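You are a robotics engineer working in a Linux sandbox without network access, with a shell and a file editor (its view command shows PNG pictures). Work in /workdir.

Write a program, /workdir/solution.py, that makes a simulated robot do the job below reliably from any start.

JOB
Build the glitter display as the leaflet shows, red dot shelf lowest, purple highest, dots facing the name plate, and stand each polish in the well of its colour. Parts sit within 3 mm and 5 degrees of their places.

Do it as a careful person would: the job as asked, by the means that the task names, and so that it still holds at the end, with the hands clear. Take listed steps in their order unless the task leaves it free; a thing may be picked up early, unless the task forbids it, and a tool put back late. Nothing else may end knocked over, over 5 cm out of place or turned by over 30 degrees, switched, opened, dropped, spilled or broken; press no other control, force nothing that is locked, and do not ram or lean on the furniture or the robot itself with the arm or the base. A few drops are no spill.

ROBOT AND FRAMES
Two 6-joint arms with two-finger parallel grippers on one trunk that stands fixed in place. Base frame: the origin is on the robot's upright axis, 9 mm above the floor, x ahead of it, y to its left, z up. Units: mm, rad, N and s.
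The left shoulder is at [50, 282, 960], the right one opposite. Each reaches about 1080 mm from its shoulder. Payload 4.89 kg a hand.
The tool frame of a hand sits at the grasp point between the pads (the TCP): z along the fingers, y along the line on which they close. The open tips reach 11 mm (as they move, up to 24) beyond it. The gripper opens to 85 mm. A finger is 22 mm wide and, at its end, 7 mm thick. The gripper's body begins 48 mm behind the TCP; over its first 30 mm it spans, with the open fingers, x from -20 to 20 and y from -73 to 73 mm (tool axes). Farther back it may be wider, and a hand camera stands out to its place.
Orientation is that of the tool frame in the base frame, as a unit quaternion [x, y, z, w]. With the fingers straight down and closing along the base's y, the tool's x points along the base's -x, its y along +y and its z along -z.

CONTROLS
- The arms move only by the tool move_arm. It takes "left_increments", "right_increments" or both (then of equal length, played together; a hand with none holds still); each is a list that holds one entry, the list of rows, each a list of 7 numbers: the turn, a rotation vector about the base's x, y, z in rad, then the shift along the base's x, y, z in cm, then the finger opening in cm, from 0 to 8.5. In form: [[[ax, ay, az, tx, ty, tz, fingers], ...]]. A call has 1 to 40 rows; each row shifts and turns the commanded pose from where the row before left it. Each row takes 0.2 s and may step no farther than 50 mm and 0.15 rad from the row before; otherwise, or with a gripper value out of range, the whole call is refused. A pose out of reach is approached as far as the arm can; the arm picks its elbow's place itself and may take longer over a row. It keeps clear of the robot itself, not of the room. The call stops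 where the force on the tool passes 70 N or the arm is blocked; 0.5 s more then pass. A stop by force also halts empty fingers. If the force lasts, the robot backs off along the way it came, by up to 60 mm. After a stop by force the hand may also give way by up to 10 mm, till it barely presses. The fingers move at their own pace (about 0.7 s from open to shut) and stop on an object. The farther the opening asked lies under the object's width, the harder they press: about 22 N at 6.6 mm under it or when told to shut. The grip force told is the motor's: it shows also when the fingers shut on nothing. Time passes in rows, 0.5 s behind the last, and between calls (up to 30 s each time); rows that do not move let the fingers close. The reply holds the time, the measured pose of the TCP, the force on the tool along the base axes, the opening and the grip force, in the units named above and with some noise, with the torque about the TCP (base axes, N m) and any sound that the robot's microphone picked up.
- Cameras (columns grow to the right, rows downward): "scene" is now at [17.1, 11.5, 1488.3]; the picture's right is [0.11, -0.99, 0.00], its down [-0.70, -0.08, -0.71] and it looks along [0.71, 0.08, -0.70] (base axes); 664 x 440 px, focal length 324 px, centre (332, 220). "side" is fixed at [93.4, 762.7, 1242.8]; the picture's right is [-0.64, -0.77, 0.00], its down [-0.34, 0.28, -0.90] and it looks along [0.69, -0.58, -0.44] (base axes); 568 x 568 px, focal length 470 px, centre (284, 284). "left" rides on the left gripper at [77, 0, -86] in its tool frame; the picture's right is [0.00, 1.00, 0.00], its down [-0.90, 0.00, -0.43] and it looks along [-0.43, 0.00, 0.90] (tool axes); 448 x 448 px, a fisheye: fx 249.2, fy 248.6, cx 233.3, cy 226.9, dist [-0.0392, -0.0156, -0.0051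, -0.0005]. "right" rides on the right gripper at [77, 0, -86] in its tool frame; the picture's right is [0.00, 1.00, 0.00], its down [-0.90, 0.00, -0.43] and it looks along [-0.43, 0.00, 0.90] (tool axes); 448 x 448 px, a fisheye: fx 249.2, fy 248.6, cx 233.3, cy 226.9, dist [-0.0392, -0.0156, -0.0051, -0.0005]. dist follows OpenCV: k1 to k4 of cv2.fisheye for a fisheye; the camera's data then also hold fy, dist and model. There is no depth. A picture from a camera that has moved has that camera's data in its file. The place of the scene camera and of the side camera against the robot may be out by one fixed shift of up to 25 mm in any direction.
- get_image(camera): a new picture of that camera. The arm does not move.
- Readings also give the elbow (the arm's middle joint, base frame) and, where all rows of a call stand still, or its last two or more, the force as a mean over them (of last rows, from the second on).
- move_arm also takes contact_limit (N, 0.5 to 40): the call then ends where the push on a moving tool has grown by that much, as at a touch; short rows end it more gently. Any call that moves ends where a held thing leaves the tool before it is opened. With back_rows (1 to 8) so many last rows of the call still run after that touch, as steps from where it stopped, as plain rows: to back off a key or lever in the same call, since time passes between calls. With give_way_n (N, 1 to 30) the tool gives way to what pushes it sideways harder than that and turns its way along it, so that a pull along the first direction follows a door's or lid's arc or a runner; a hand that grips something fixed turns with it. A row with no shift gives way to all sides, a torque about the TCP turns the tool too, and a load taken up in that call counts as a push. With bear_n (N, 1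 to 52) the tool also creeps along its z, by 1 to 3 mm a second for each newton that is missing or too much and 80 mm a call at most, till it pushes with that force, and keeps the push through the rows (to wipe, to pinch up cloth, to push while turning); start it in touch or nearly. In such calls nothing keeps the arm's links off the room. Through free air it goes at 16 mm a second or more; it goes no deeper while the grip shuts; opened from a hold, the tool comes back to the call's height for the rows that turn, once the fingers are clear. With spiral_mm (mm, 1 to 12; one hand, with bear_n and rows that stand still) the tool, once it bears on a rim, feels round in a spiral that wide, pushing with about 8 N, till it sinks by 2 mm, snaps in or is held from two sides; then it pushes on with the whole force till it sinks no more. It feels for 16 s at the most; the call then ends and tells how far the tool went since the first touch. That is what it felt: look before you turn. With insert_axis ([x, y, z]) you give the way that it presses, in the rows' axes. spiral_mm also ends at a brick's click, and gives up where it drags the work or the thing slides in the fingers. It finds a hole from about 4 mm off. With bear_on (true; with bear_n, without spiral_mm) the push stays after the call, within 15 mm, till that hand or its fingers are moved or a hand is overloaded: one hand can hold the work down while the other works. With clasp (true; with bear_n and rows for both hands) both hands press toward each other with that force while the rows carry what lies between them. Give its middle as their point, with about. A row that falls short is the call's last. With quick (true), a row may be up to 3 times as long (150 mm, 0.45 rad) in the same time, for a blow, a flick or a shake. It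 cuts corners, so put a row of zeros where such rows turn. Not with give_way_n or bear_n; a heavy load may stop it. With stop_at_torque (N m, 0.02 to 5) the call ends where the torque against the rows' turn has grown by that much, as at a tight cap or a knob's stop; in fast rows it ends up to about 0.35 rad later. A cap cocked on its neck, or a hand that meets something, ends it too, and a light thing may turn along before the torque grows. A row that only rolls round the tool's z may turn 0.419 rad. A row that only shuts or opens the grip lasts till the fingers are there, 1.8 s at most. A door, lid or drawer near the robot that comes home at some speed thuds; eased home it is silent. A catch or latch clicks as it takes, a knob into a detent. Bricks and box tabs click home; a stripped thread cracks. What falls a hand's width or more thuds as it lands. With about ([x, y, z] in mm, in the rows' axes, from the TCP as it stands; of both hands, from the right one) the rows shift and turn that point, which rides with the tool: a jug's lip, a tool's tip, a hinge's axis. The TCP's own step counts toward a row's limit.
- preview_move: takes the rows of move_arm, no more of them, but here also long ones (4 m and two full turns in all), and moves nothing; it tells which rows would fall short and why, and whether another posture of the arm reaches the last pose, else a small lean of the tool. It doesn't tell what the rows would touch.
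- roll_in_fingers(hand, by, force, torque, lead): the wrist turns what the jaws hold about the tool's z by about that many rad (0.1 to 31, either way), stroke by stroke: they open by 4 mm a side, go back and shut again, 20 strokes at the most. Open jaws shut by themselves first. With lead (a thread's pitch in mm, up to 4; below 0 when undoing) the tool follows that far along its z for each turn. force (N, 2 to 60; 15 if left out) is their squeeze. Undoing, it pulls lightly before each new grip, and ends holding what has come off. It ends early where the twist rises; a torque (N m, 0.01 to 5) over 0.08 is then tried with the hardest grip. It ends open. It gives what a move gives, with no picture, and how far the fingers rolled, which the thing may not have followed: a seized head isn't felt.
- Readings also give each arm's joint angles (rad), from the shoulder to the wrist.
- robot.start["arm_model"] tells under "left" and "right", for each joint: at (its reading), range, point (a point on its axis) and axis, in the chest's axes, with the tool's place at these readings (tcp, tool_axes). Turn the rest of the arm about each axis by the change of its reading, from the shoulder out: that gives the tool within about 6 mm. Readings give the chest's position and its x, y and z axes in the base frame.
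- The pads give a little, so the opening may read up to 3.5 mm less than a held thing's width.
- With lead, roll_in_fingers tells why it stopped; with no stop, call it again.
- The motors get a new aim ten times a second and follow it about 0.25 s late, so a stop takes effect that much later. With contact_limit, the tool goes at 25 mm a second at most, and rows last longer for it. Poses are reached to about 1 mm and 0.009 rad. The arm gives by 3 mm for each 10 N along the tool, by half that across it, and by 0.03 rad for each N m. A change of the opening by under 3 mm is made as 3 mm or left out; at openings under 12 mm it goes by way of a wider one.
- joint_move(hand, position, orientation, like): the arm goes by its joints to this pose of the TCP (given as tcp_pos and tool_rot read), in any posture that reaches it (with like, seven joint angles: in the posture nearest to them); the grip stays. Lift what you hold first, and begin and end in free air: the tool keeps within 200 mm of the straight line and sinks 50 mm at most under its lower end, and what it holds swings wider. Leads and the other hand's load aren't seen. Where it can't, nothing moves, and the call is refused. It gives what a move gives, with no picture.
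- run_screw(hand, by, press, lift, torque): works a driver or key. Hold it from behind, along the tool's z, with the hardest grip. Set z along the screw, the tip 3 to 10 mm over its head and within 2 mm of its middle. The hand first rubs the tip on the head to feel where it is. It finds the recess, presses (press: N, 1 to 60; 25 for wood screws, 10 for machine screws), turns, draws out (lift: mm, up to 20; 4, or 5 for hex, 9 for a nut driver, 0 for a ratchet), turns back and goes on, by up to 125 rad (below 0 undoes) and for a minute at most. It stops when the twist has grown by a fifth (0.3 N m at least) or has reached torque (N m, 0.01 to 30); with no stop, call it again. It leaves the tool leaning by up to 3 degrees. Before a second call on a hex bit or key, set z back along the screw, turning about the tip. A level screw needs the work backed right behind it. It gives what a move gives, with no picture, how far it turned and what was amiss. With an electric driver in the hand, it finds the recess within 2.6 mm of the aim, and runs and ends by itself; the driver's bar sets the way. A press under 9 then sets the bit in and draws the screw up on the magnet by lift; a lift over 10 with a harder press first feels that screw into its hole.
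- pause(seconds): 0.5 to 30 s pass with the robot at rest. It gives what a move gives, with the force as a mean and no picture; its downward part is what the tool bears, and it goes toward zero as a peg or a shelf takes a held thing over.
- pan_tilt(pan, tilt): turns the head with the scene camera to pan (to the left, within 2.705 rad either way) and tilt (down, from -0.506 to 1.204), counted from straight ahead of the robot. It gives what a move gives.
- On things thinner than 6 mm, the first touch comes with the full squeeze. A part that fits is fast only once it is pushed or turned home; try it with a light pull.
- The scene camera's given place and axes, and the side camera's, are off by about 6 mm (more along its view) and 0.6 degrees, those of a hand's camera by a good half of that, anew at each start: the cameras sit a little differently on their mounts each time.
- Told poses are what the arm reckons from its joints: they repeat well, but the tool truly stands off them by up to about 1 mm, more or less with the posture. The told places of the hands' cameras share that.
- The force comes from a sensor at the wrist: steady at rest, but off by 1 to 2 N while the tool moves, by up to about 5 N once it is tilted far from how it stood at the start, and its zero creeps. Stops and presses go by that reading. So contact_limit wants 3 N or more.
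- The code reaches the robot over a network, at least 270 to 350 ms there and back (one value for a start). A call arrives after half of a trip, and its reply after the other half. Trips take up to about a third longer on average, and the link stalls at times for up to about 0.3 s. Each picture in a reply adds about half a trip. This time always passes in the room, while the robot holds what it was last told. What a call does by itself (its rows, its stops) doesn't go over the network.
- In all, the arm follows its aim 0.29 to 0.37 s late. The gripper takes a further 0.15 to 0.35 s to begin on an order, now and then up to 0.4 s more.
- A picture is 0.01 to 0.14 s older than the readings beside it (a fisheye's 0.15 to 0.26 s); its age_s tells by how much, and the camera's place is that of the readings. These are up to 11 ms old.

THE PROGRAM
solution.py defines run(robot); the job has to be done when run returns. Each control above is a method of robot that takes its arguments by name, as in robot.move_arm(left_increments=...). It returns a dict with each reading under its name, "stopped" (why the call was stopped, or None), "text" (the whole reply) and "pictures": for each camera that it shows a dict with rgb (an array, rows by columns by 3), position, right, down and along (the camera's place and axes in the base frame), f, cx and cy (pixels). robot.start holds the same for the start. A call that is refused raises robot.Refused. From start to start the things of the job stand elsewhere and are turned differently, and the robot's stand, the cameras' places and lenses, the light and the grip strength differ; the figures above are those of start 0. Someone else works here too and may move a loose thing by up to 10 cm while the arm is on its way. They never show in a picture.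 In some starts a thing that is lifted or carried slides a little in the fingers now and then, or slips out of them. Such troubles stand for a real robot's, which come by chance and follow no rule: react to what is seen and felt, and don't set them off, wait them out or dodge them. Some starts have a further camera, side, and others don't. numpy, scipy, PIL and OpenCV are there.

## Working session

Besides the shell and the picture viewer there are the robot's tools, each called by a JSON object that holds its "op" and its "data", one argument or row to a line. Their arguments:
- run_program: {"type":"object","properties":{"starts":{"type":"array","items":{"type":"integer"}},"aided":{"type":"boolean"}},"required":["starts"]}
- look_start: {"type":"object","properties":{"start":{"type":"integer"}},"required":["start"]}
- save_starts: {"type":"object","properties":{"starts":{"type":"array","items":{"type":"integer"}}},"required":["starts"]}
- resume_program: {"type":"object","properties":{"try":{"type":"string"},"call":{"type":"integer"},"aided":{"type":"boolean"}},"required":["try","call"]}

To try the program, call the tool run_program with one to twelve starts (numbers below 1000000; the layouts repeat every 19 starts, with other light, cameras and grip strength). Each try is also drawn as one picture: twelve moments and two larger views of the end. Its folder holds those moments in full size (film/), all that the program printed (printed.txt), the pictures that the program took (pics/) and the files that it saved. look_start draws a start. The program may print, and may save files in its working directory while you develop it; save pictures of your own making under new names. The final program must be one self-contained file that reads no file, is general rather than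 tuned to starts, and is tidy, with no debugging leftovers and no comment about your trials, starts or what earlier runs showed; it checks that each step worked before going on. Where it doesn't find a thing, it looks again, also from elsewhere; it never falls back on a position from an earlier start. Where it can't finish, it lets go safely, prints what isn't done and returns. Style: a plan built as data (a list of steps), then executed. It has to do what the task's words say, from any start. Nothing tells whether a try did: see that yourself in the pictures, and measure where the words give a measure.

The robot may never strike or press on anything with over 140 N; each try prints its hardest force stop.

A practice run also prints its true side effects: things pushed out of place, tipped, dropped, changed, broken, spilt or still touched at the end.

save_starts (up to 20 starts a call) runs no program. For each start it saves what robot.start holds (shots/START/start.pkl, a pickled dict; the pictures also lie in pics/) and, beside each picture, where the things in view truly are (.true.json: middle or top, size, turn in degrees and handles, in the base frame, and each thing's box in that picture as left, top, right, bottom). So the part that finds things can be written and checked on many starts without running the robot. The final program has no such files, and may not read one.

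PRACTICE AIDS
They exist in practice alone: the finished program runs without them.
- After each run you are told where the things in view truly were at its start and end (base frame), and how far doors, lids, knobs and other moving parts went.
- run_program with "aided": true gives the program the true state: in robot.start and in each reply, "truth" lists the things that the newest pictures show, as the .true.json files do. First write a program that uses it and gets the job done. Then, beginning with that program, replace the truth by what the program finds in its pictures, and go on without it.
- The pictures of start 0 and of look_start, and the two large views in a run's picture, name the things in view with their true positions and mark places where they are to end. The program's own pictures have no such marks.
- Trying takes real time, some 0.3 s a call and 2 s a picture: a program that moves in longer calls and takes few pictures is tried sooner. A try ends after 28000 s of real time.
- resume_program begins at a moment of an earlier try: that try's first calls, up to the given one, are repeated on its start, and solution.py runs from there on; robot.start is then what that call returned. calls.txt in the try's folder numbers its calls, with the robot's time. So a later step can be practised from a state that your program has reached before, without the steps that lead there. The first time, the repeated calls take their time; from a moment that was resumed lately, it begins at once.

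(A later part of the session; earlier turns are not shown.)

View /workdir/pics/m1.png

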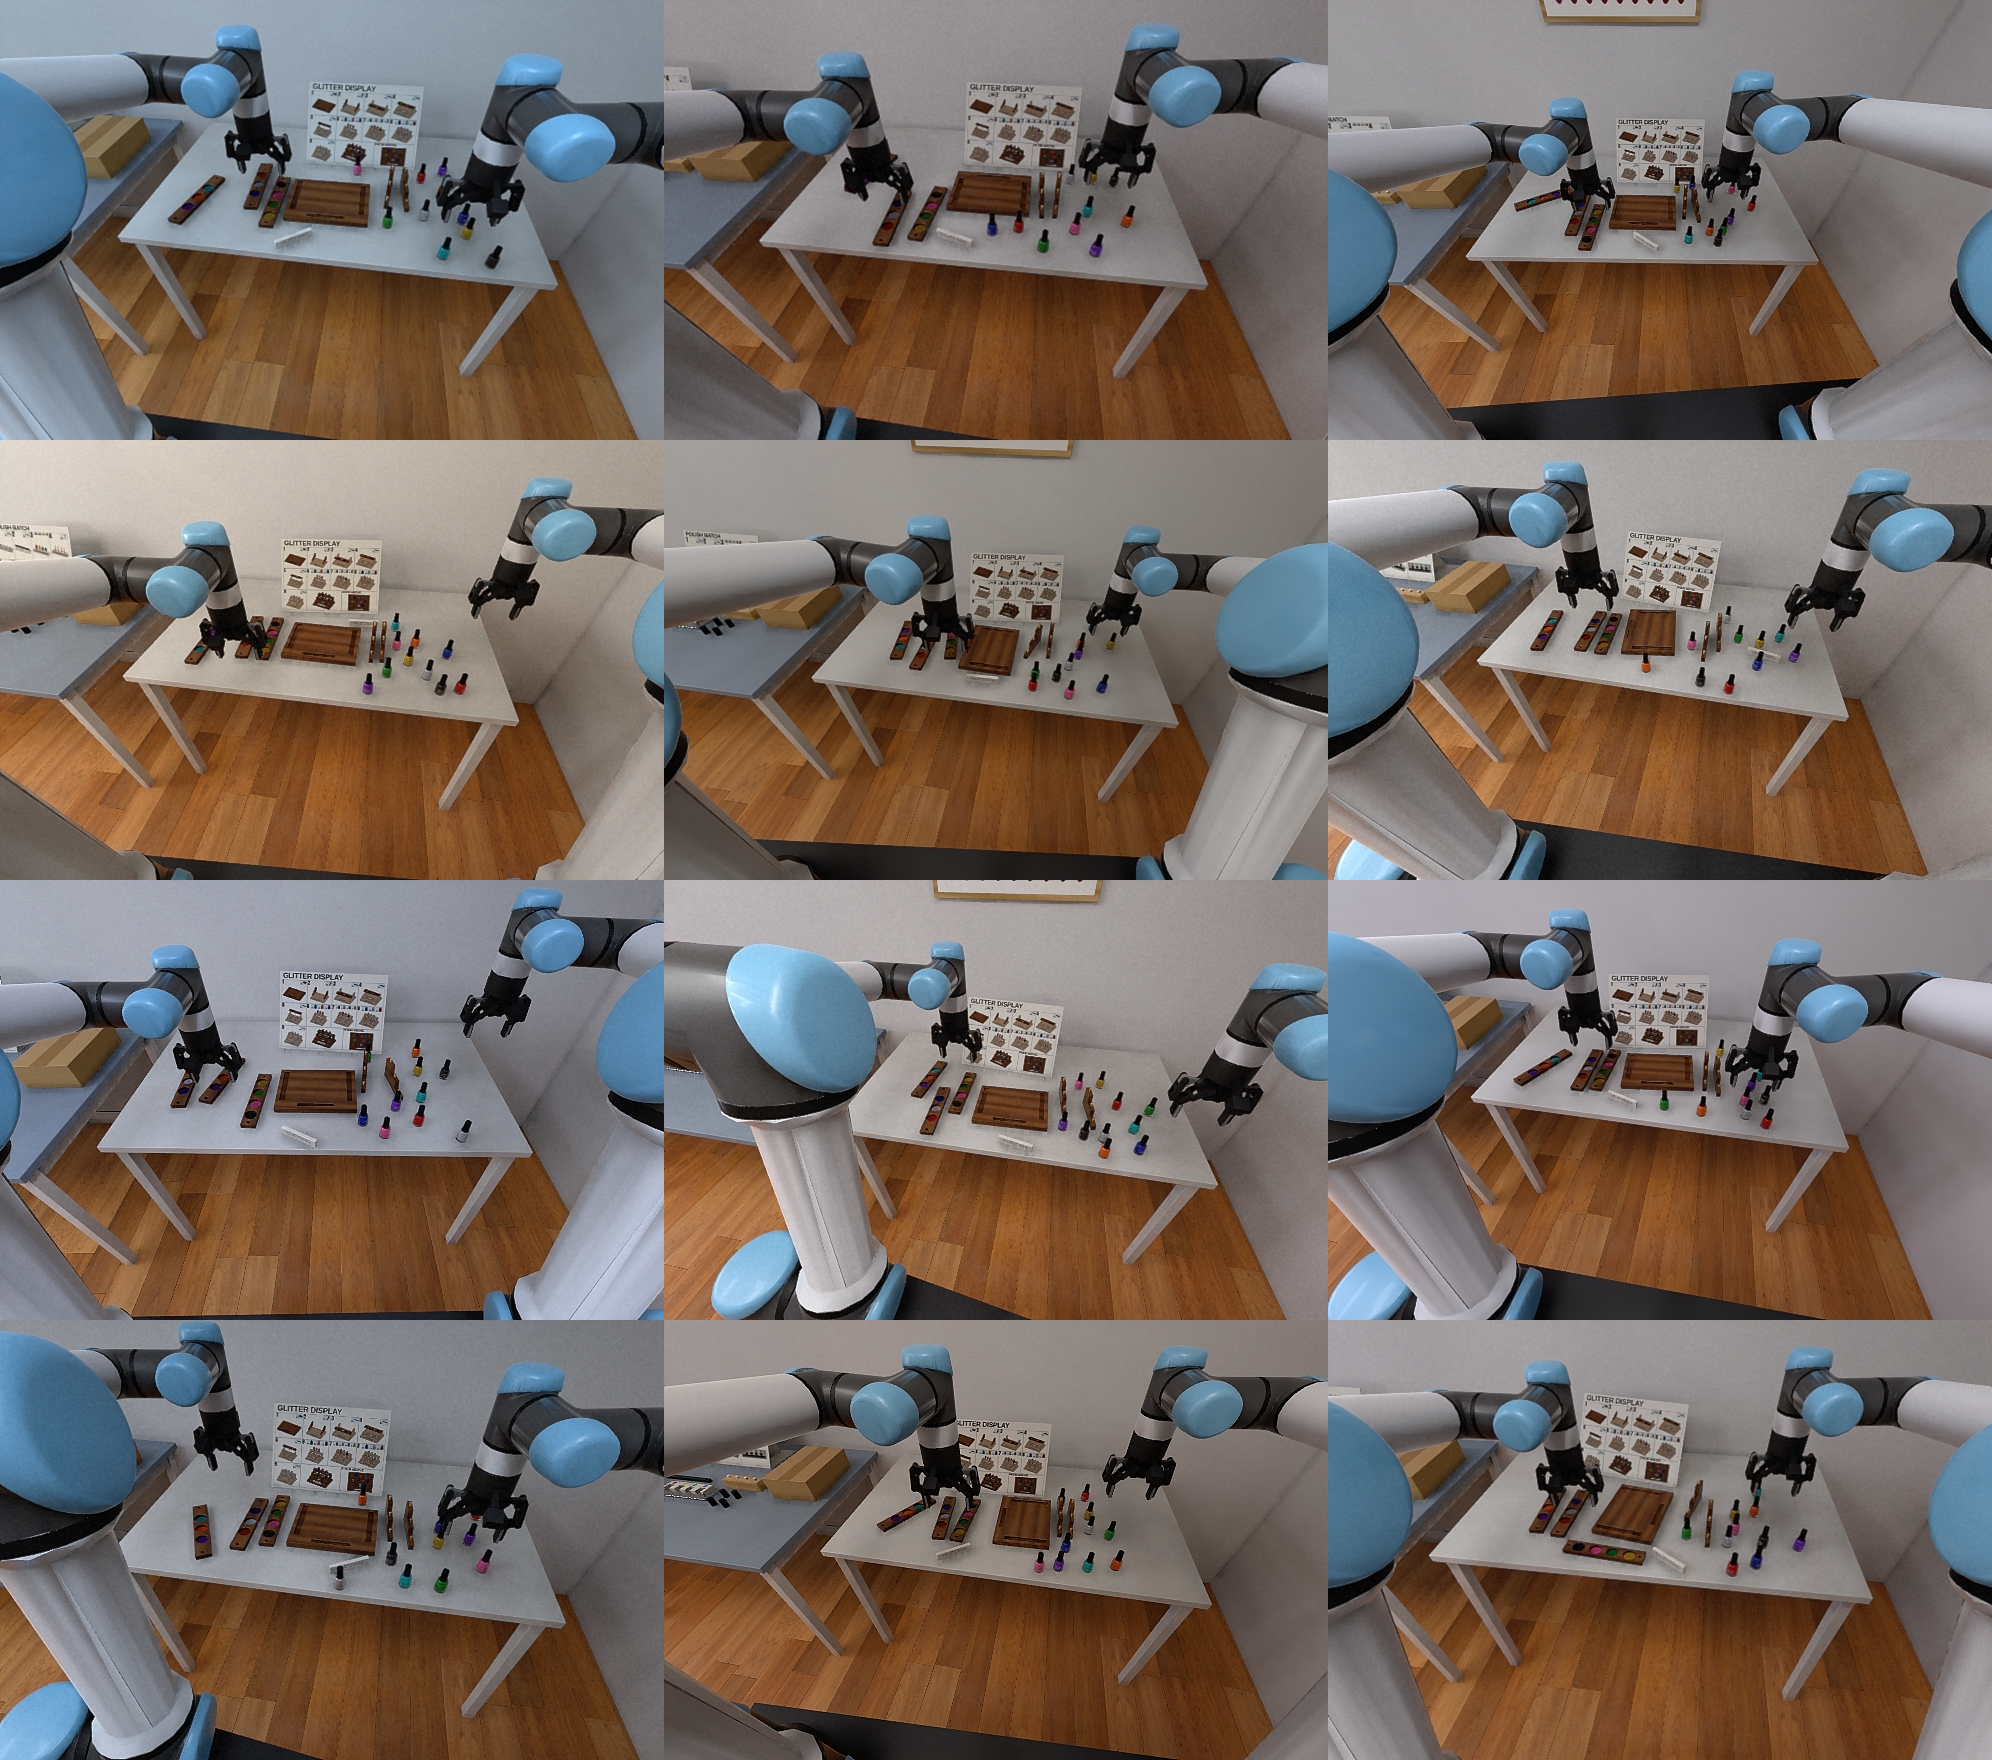

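```bash
cd /workdir && python3 -c "
import pickle,numpy as np
d=pickle.load(open('shots/0/start.pkl','rb'))
def ray(c,u,v):
    r=c['along']+c['right']*(u-c['cx'])/c['f']+c['down']*(v-c['cy'])/c['f']; return c['position'],r/np.linalg.norm(r)
def tri(rs):
    A=sum(np.eye(3)-np.outer(r,r) for p,r in rs); b=sum((np.eye(3)-np.outer(r,r))@p for p,r in rs); return np.linalg.solve(A,b)
S=d['pictures']['scene'];D=d['pictures']['side']
print(tri([ray(S,309,82),ray(D,155,157)]))
print(tri([ray(S,306,165),ray(D,190,272)]))
for uv in [(306,165),(415,171),(120,238),(556,287),(207,124),(480,141)]:
    p,r=ray(S,*uv); print(p+r*(731-p[2])/r[2])
import cv2
cv2.imwrite('pics/a.png',cv2.resize(D['rgb'][130:430,60:500,::-1],None,fx=3,fy=3,interpolation=cv2.INTER_CUBIC))
"
```

```text
[1231.50691977  235.02374458 1007.36337609]
[1092.69446474  238.83132239  733.6374682 ]
[1087.82206079  237.2171156   731.        ]
[1095.39447421 -196.568716    731.        ]
[629.57119246 753.46065806 731.        ]
[ 591.63823252 -544.73035871  731.        ]
[1368.97755693  763.97174479  731.        ]
[1355.41237653 -498.80362885  731.        ]
```

View /workdir/pics/a.png

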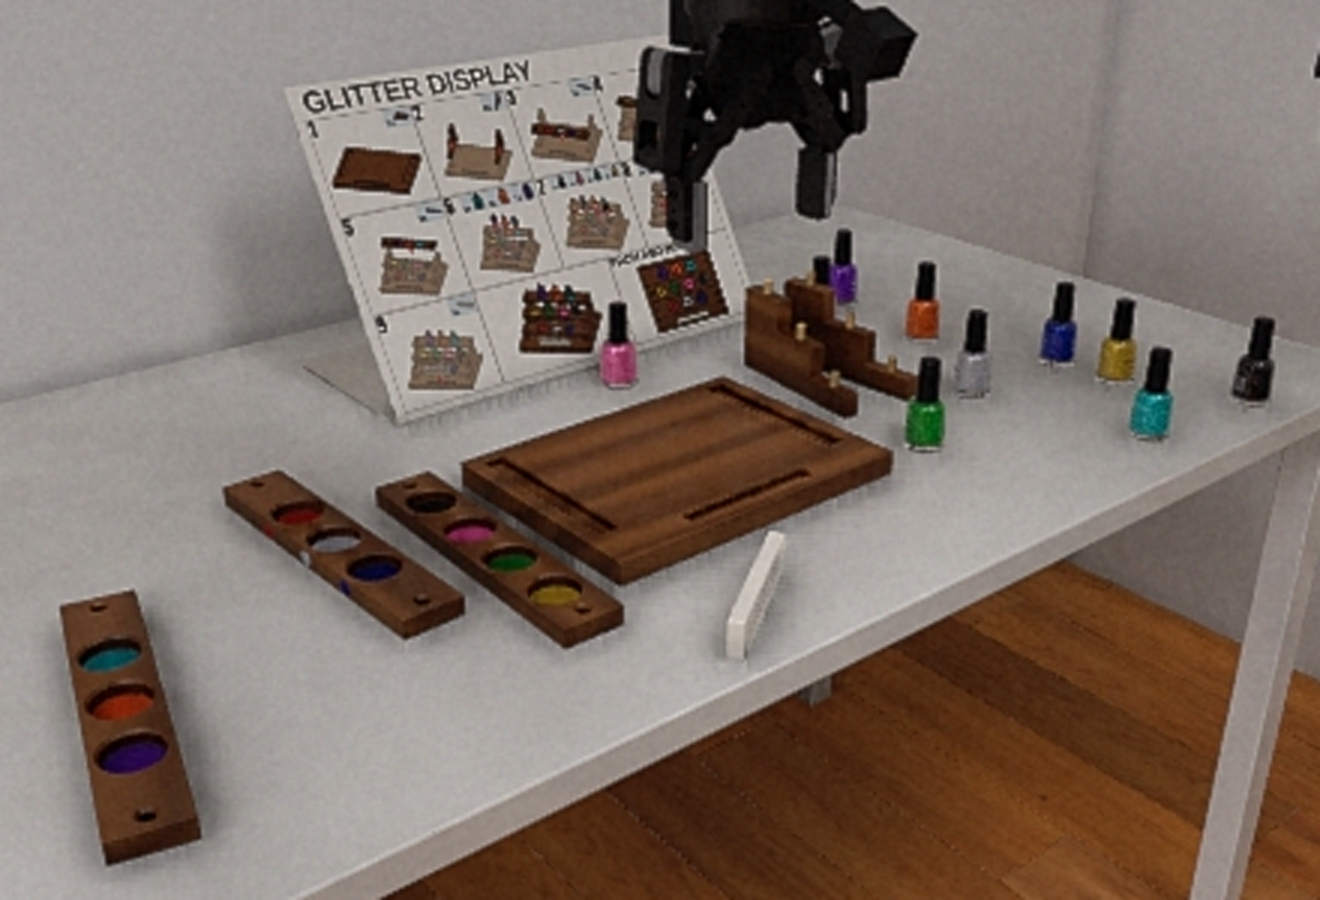

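```bash
cd /workdir && cat > solution.py <<'E'
import numpy as np, pickle
from scipy.spatial.transform import Rotation as Rot
def run(robot):
    st={'r':robot.start}
    log=[]
    def pose(h):
        r=st['r']; return np.array(r[h+'_tcp_pos']),Rot.from_quat(r[h+'_tool_rot'])
    def goto(h,p,R,g=8.5):
        p0,R0=pose(h); dp=np.array(p)-p0; dr=(R*R0.inv()).as_rotvec()
        n=int(max(np.ceil(np.linalg.norm(dp)/40),np.ceil(np.linalg.norm(dr)/0.14),1))
        rows=[[*map(float,dr/n),*map(float,dp/n/10),g]]*n
        r=robot.move_arm(**{h+'_increments':[rows]})
        st['r']={**st['r'],**r}
        p1,R1=pose(h)
        print('goto',h,np.round(p),'err',np.round(p1-p,1),np.round((R1*R.inv()).as_rotvec(),4),r['stopped'],list(r['pictures']),r['t'])
        return r
    def snap(h):
        robot.pause(seconds=0.5)
        r=robot.get_image(camera=h); log.append(r); return r
    DOWN=Rot.from_quat([0,1,0,0])
    def camat(h,c,yaw,pitch):
        R=Rot.from_euler('z',yaw,degrees=True)*Rot.from_euler('y',-pitch,degrees=True)*DOWN
        r=goto(h,np.array(c)-R.apply([77,0,-86]),R)
        return r,snap(h)
    n=np.array([-0.89,0,0.45]); up=np.array([0.45,0,0.89]); c=np.array([1160,20,870])
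    r,s=camat('left',c+n*260,0,37)
    print(r['text']);print(r.keys());print(s['text']);print(s.keys())
    for u in (80,0):
        for y in (130,0,-130):
            camat('left',c+n*165+up*u+[0,y,0],0,37)
    for y in (-130,0,130):
        camat('left',c+n*175+up*-20+[0,y,0],0,12)
    camat('left',[800,115,1000],0,0)
    camat('left',[750,115,930],0,0)
    camat('left',[800,330,930],0,0)
    camat('left',[600,160,880],30,0)
    camat('left',[560,245,1110],0,0)
    camat('left',[920,480,920],-90,0)
    camat('left',[560,345,1110],0,0)
    camat('right',[840,-115,1000],0,0)
    camat('right',[920,-260,980],90,0)
    camat('right',[920,40,980],-90,0)
    camat('right',[920,40,900],-90,20)
    camat('right',[780,60,880],-90,30)
    camat('right',[780,60,1000],-90,0)
    camat('right',[700,-250,1000],0,0)
    pickle.dump(log,open('log.pkl','wb'))
E
```

```text
(no output)
```

{"op": "run_program", "data": {
  "starts": [0],
  "aided": true
}}

```text
start 0: the program ran to its end; ended at 99 s after 72 calls; force stops 0; side effects: none; picture: runs/002_start0/film.png
truly, at the start (base frame, mm): display plinth middle [855.0, 115.0, 742.0], turned -90.0 degrees; stepped cheek middle [926.0, -88.0, 777.0], turned -97.0 degrees; stepped cheek middle [918.0, -143.0, 777.0], turned -86.0 degrees; name plate middle [673.0, 200.0, 746.0], turned 124.0 degrees; ruby red glitter nail polish middle [1018.0, -206.0, 758.0], turned 0.0 degrees; frost silver glitter nail polish middle [820.0, -200.0, 758.0], turned 138.0 degrees; deep navy glitter nail polish middle [816.0, -323.0, 758.0], turned -52.0 degrees; red dot shelf middle [921.0, 379.0, 739.0], turned -178.0 degrees; old gold glitter nail polish middle [753.0, -325.0, 758.0], turned -86.0 degrees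; fern green glitter nail polish middle [773.0, -83.0, 758.0], turned 140.0 degrees; rose pink glitter nail polish middle [1041.0, 29.0, 758.0], turned -2.0 degrees; coal black glitter nail polish middle [648.0, -376.0, 758.0], turned -31.0 degrees; gold dot shelf middle [844.0, 298.0, 739.0], turned -1.0 degrees; grape purple glitter nail polish middle [1066.0, -288.0, 758.0], turned -56.0 degrees; blaze orange glitter nail polish middle [939.0, -270.0, 758.0], turned 73.0 degrees; lagoon teal glitter nail polish middle [665.0, -244.0, 758.0], turned -19.0 degrees
truly, at the end (base frame, mm): display plinth middle [855.0, 115.0, 742.0], turned -90.0 degrees; stepped cheek middle [926.0, -88.0, 777.0], turned -97.0 degrees; stepped cheek middle [918.0, -143.0, 777.0], turned -86.0 degrees; name plate middle [673.0, 200.0, 746.0], turned 124.0 degrees; ruby red glitter nail polish middle [1018.0, -206.0, 758.0], turned 0.0 degrees; frost silver glitter nail polish middle [820.0, -200.0, 758.0], turned 138.0 degrees; deep navy glitter nail polish middle [816.0, -323.0, 758.0], turned -52.0 degrees; red dot shelf middle [921.0, 379.0, 739.0], turned -178.0 degrees; old gold glitter nail polish middle [753.0, -325.0, 758.0], turned -86.0 degrees; fern green glitter nail polish middle [773.0, -83.0, 758.0], turned 140.0 degrees; rose pink glitter nail polish middle [1041.0, 29.0, 758.0], turned -2.0 degrees; coal black glitter nail polish middle [648.0, -376.0, 758.0], turned -31.0 degrees; gold dot shelf middle [844.0, 298.0, 739.0], turned -1.0 degrees; grape purple glitter nail polish middle [1066.0, -288.0, 758.0], turned -56.0 degrees; blaze orange glitter nail polish middle [939.0, -270.0, 758.0], turned 73.0 degrees; lagoon teal glitter nail polish middle [665.0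, -244.0, 758.0], turned -19.0 degrees
orce', 'left_joint angles', 'left_elbow', 'left hand out of reach, approached as far as the arm can', 'right_tcp_pos', 'right_tool_rot', 'right_ft_force', 'right_wrist_torque', 'right_opening', 'right_grip_force', 'right_joint angles', 'right_elbow', "left joints allow a turn about the tool's z of", 'chest position', 'chest axes', 'head pan, tilt', 'truth', 'pictures'])
taken
dict_keys(['stopped', 'text', 'taken', 'truth', 'pictures'])
goto left [1162.  150.  993.] err [-154.2 -108.1  -23.9] [0.     0.0491 0.    ] None [] 6.5
goto left [1162.   20.  993.] err [-153.3   22.   -23.8] [-0.0019  0.0472 -0.0006] None [] 9.7
goto left [1162. -110.  993.] err [-153.5  151.   -24.2] [-0.0019  0.0447 -0.0006] None [] 12.8
goto left [1126.  150.  922.] err [-111.  -100.6   43.1] [-0.0019  0.0345 -0.0006] None [] 16.0
goto left [1126.   20.  922.] err [-110.2   29.7   43. ] [-0.0101  0.0345 -0.0013] None [] 19.1
goto left [1126. -110.  922.] err [-110.2  157.6   41.9] [-0.0101  0.032  -0.0013] None [] 22.2
goto left [1088. -110.  863.] err [-72.4 156.9  99.7] [-0.0102 -0.4043  0.001 ] None [] 25.4
goto left [1088.   20.  863.] err [-72.5  26.8  98.8] [-0.0102 -0.4043  0.001 ] None [] 28.6
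goto left [1088.  150.  863.] err [-71.8 -99.8  95.9] [-0.0112 -0.3936 -0.0093] None [] 31.8
goto left [877. 115. 914.] err [-0.3  0.8  0.3] [ 0.004 -0.002  0.   ] None [] 35.7
goto left [827. 115. 844.] err [ 0.4 -0.3  0.2] [-0.006  0.002  0.   ] None [] 39.4
goto left [877. 330. 844.] err [0.3 0.6 0.6] [ 0.002 -0.006  0.   ] None [] 43.6
goto left [667. 198. 794.] err [ 0.  -0.6  0. ] [0.0028 0.0049 0.0047] None [] 47.9
goto left [ 637.  245. 1024.] err [-0.6 -0.4 -0.6] [-0.006  0.002  0.   ] None [] 52.0
goto left [920. 403. 834.] err [-0.6 -0.4  0.1] [-0.0014 -0.0042 -0.0057] None [] 57.4
goto left [ 637.  345. 1024.] err [ 0.2  0.3 -0.2] [-0.002  0.     0.008] None [] 62.8
goto right [ 917. -115.  914.] err [-5.6 -1.3  1.3] [ 0.002 -0.004  0.   ] None [] 68.2
goto right [ 920. -183.  894.] err [-0.4 -1.  -0.7] [0.0028 0.0057 0.    ] None [] 73.5
goto right [920. -37. 894.] err [ -2.3 -83.6  -0.8] [-0.0032 -0.      1.7771] None [] 78.7
goto right [920. -62. 846.] err [ -2.3 -30.3  23.4] [0.1244 0.1468 0.866 ] None [] 83.0
goto right [780. -50. 844.] err [-0.3  0.3 -0.3] [-0.0013 -0.0054  0.0073] None [] 87.4
goto right [780. -17. 914.] err [-0.2  0.2  0.3] [-0.0028  0.0057 -0.0028] None [] 91.1
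goto right [ 777. -250.  914.] err [ 0.7  0.8 -0.4] [0.002 0.    0.004] None [] 96.5
```

```bash
cd /workdir && ls runs/002_start0 runs/002_start0/pics; head -c 5000 runs/002_start0/printed.txt; head -20 runs/002_start0/calls.txt | cut -c1-250
```

```text
runs/002_start0:
calls.txt
film
film.png
log.pkl
pics
printed.txt
solution.py

runs/002_start0/pics:
000_left.json
000_left.png
000_right.json
000_right.png
000_scene.json
000_scene.png
000_side.json
000_side.png
003_left.json
003_left.png
007_left.json
007_left.png
011_left.json
011_left.png
014_left.json
014_left.png
018_left.json
018_left.png
021_left.json
021_left.png
025_left.json
025_left.png
028_left.json
028_left.png
032_left.json
032_left.png
035_left.json
035_left.png
039_left.json
039_left.png
043_left.json
043_left.png
046_left.json
046_left.png
050_left.json
050_left.png
054_left.json
054_left.png
058_left.json
058_left.png
062_left.json
062_left.png
066_right.json
066_right.png
070_right.json
070_right.png
074_right.json
074_right.png
077_right.json
077_right.png
081_right.json
081_right.png
085_right.json
085_right.png
089_right.json
089_right.png
goto left [1042.   20.  965.] err [-35.3  19.3   4.4] [0.     0.0491 0.    ] None [] 3.4
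t: 3.4
left_tcp_pos: [1006.6, 39.3, 969.1]
left_tool_rot: [0.0, 0.956, 0.0, 0.294]
left_ft_force: [-2.5, 1.0, 2.4]
left_wrist_torque: [-0.08, -0.11, -0.07]
left_opening: 85.2
left_grip_force: 0.0
left_joint angles: [0.29, 1.346, 0.0, 0.072, 1.995, 1.731, 0.241]
left_elbow: [455.0, 295.2, 1054.9]
left hand out of reach, approached as far as the arm can: row 12 (row 12: joint 3 at its end (1 is at the shoulder); short by 40.0 mm and 0.052 rad)
right_tcp_pos: [518.9, -211.9, 1025.6]
right_tool_rot: [0.0, 1.0, 0.0, 0.0]
right_ft_force: [0.0, -0.5, 0.2]
right_wrist_torque: [0.07, 0.01, -0.02]
right_opening: 85.2
right_grip_force: 0.0
right_joint angles: [0.157, 0.028, 0.0, 1.848, 1.874, 1.571, 0.155]
right_elbow: [70.2, -411.0, 1384.9]
left joints allow a turn about the tool's z of: [3.142, -2.793]
chest position: [-0.1, -0.2, 960.0]
chest axes: [[1.0, -0.0001, 0.0], [0.0001, 1.0, 0.0], [0.0, 0.0, 1.0]]
head pan, tilt: [0.112, 0.775]
dict_keys(['stopped', 'text', 't', 'left_tcp_pos', 'left_tool_rot', 'left_ft_force', 'left_wrist_torque', 'left_opening', 'left_grip_force', 'left_joint angles', 'left_elbow', 'left hand out of reach, approached as far as the arm can', 'right_tcp_pos', 'right_tool_rot', 'right_ft_force', 'right_wrist_torque', 'right_opening', 'right_grip_force', 'right_joint angles', 'right_elbow', "left joints allow a turn about the tool's z of", 'chest position', 'chest axes', 'head pan, tilt', 'truth', 'pictures'])
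taken
dict_keys(['stopped', 'text', 'taken', 'truth', 'pictures'])
goto left [1162.  150.  993.] err [-154.2 -108.1  -23.9] [0.     0.0491 0.    ] None [] 6.5
goto left [1162.   20.  993.] err [-153.3   22.   -23.8] [-0.0019  0.0472 -0.0006] None [] 9.7
goto left [1162. -110.  993.] err [-153.5  151.   -24.2] [-0.0019  0.0447 -0.0006] None [] 12.8
goto left [1126.  150.  922.] err [-111.  -100.6   43.1] [-0.0019  0.0345 -0.0006] None [] 16.0
goto left [1126.   20.  922.] err [-110.2   29.7   43. ] [-0.0101  0.0345 -0.0013] None [] 19.1
goto left [1126. -110.  922.] err [-110.2  157.6   41.9] [-0.0101  0.032  -0.0013] None [] 22.2
goto left [1088. -110.  863.] err [-72.4 156.9  99.7] [-0.0102 -0.4043  0.001 ] None [] 25.4
goto left [1088.   20.  863.] err [-72.5  26.8  98.8] [-0.0102 -0.4043  0.001 ] None [] 28.6
goto left [1088.  150.  863.] err [-71.8 -99.8  95.9] [-0.0112 -0.3936 -0.0093] None [] 31.8
goto left [877. 115. 914.] err [-0.3  0.8  0.3] [ 0.004 -0.002  0.   ] None [] 35.7
goto left [827. 115. 844.] err [ 0.4 -0.3  0.2] [-0.006  0.002  0.   ] None [] 39.4
goto left [877. 330. 844.] err [0.3 0.6 0.6] [ 0.002 -0.006  0.   ] None [] 43.6
goto left [667. 198. 794.] err [ 0.  -0.6  0. ] [0.0028 0.0049 0.0047] None [] 47.9
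goto left [ 637.  245. 1024.] err [-0.6 -0.4 -0.6] [-0.006  0.002  0.   ] None [] 52.0
goto left [920. 403. 834.] err [-0.6 -0.4  0.1] [-0.0014 -0.0042 -0.0057] None [] 57.4
goto left [ 637.  345. 1024.] err [ 0.2  0.3 -0.2] [-0.002  0.     0.008] None [] 62.8
goto right [ 917. -115.  914.] err [-5.6 -1.3  1.3] [ 0.002 -0.004  0.   ] None [] 68.2
goto right [ 920. -183.  894.] err [-0.4 -1.  -0.7] [0.0028 0.0057 0.    ] None [] 73.5
goto right [920. -37. 894.] err [ -2.3 -83.6  -0.8] [-0.0032 -0.      1.7771] None [] 78.7
goto right [920. -62. 846.] err [ -2.3 -30.3  23.4] [0.1244 0.1468 0.866 ] None [] 83.0
goto right [780. -50. 844.] err [-0.3  0.3 -0.3] [-0.0013 -0.0054  0.0073] None [] 87.4
goto right [780. -17. 914.] err [-0.2  0.2  0.3] [-0.0028  0.0057 -0.0028] None [] 91.1
goto right [ 777. -250.  914.] err [ 0.7  0.8 -0.4] [0.002 0.    0.004] None [] 96.5
1 3.4 s move_arm
2 4.8 s pause
3 5.1 s get_image
4 6.5 s move_arm
5 7.9 s pause
6 8.2 s get_image
7 9.7 s move_arm
8 11.1 s pause
9 11.4 s get_image
10 12.8 s move_arm
11 14.2 s pause
12 14.5 s get_image
13 16.0 s move_arm
14 17.3 s pause
15 17.7 s get_image
16 19.1 s move_arm
17 20.4 s pause
18 20.8 s get_image
19 22.2 s move_arm
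20 23.6 s pause
```

View /workdir/runs/002_start0/film.png

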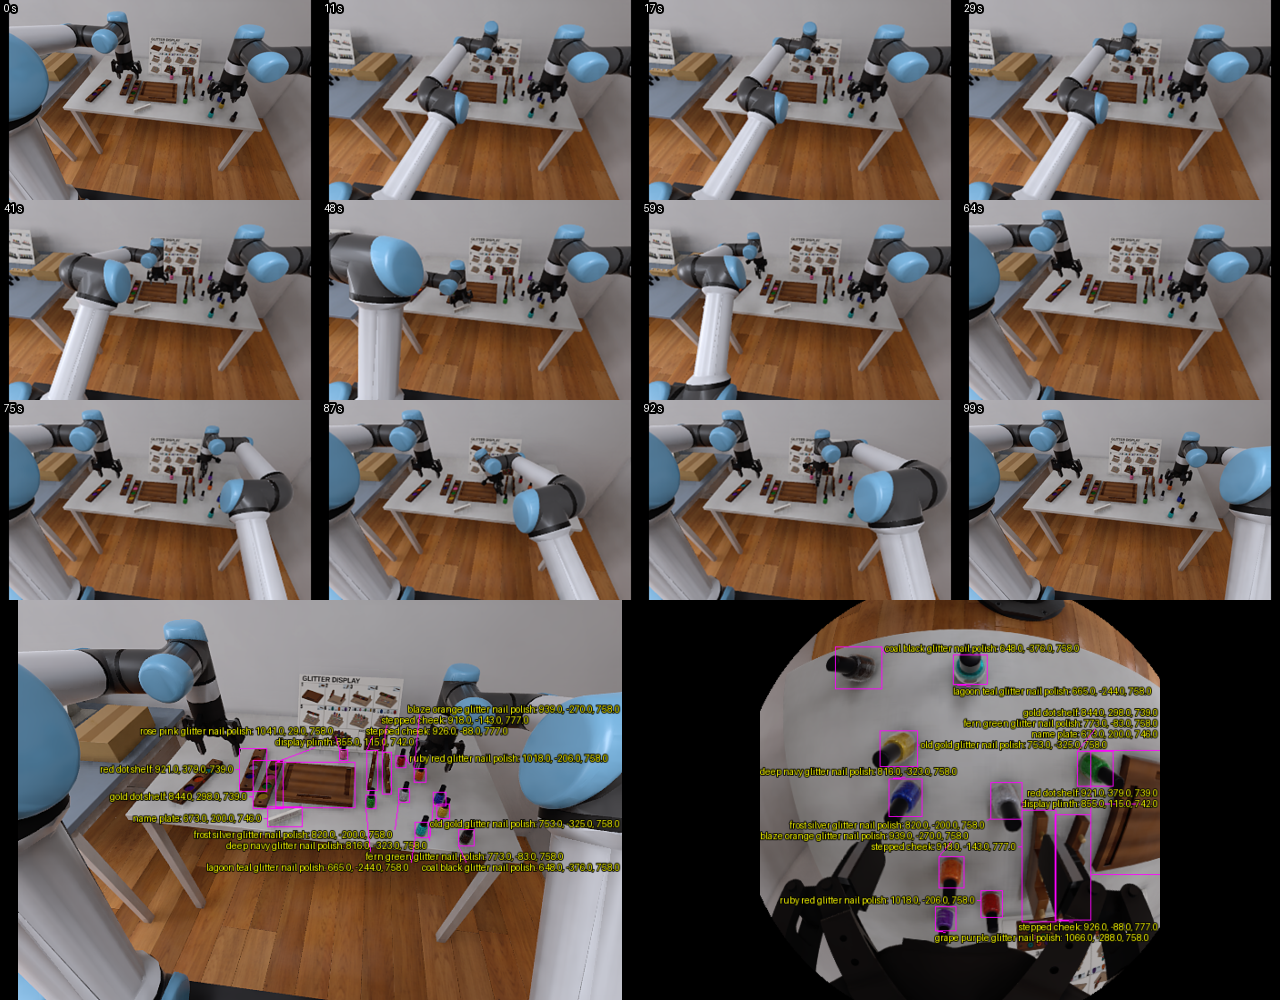

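```bash
cd /workdir && cat > mont.py <<'E'
import cv2,numpy as np,sys
def mont(files,out,cols=3,scale=1.0,rot=False):
    ims=[]
    for f in files:
        im=cv2.imread(f) if isinstance(f,str) else f
        if rot: im=im[::-1,::-1].copy()
        im=cv2.resize(im,None,fx=scale,fy=scale,interpolation=cv2.INTER_CUBIC if scale>=1 else cv2.INTER_AREA)
        if isinstance(f,str): cv2.putText(im,f.split('/')[-1][:-4],(4,16),0,0.5,(0,255,255),1)
        ims.append(im)
    H=max(i.shape[0] for i in ims);W=max(i.shape[1] for i in ims)
    ims=[np.pad(i,((0,H-i.shape[0]),(0,W-i.shape[1]),(0,0))) for i in ims]
    while len(ims)%cols: ims.append(ims[0]*0)
    cv2.imwrite(out,np.vstack([np.hstack(ims[i:i+cols]) for i in range(0,len(ims),cols)]))
if __name__=='__main__':
    mont(sys.argv[4:],sys.argv[1],int(sys.argv[2]),float(sys.argv[3]))
E
python3 -c "
import cv2
im=cv2.imread('runs/002_start0/pics/032_left.png')[::-1,::-1]
cv2.imwrite('pics/a.png',cv2.resize(im,None,fx=3,fy=3,interpolation=cv2.INTER_CUBIC))
"
P=runs/002_start0/pics; python3 mont.py pics/b.png 3 1.4 $P/039_left.png $P/043_left.png $P/046_left.png $P/050_left.png $P/058_left.png $P/066_right.png $P/070_right.png $P/081_right.png $P/085_right.png
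```

```text
(no output)
```

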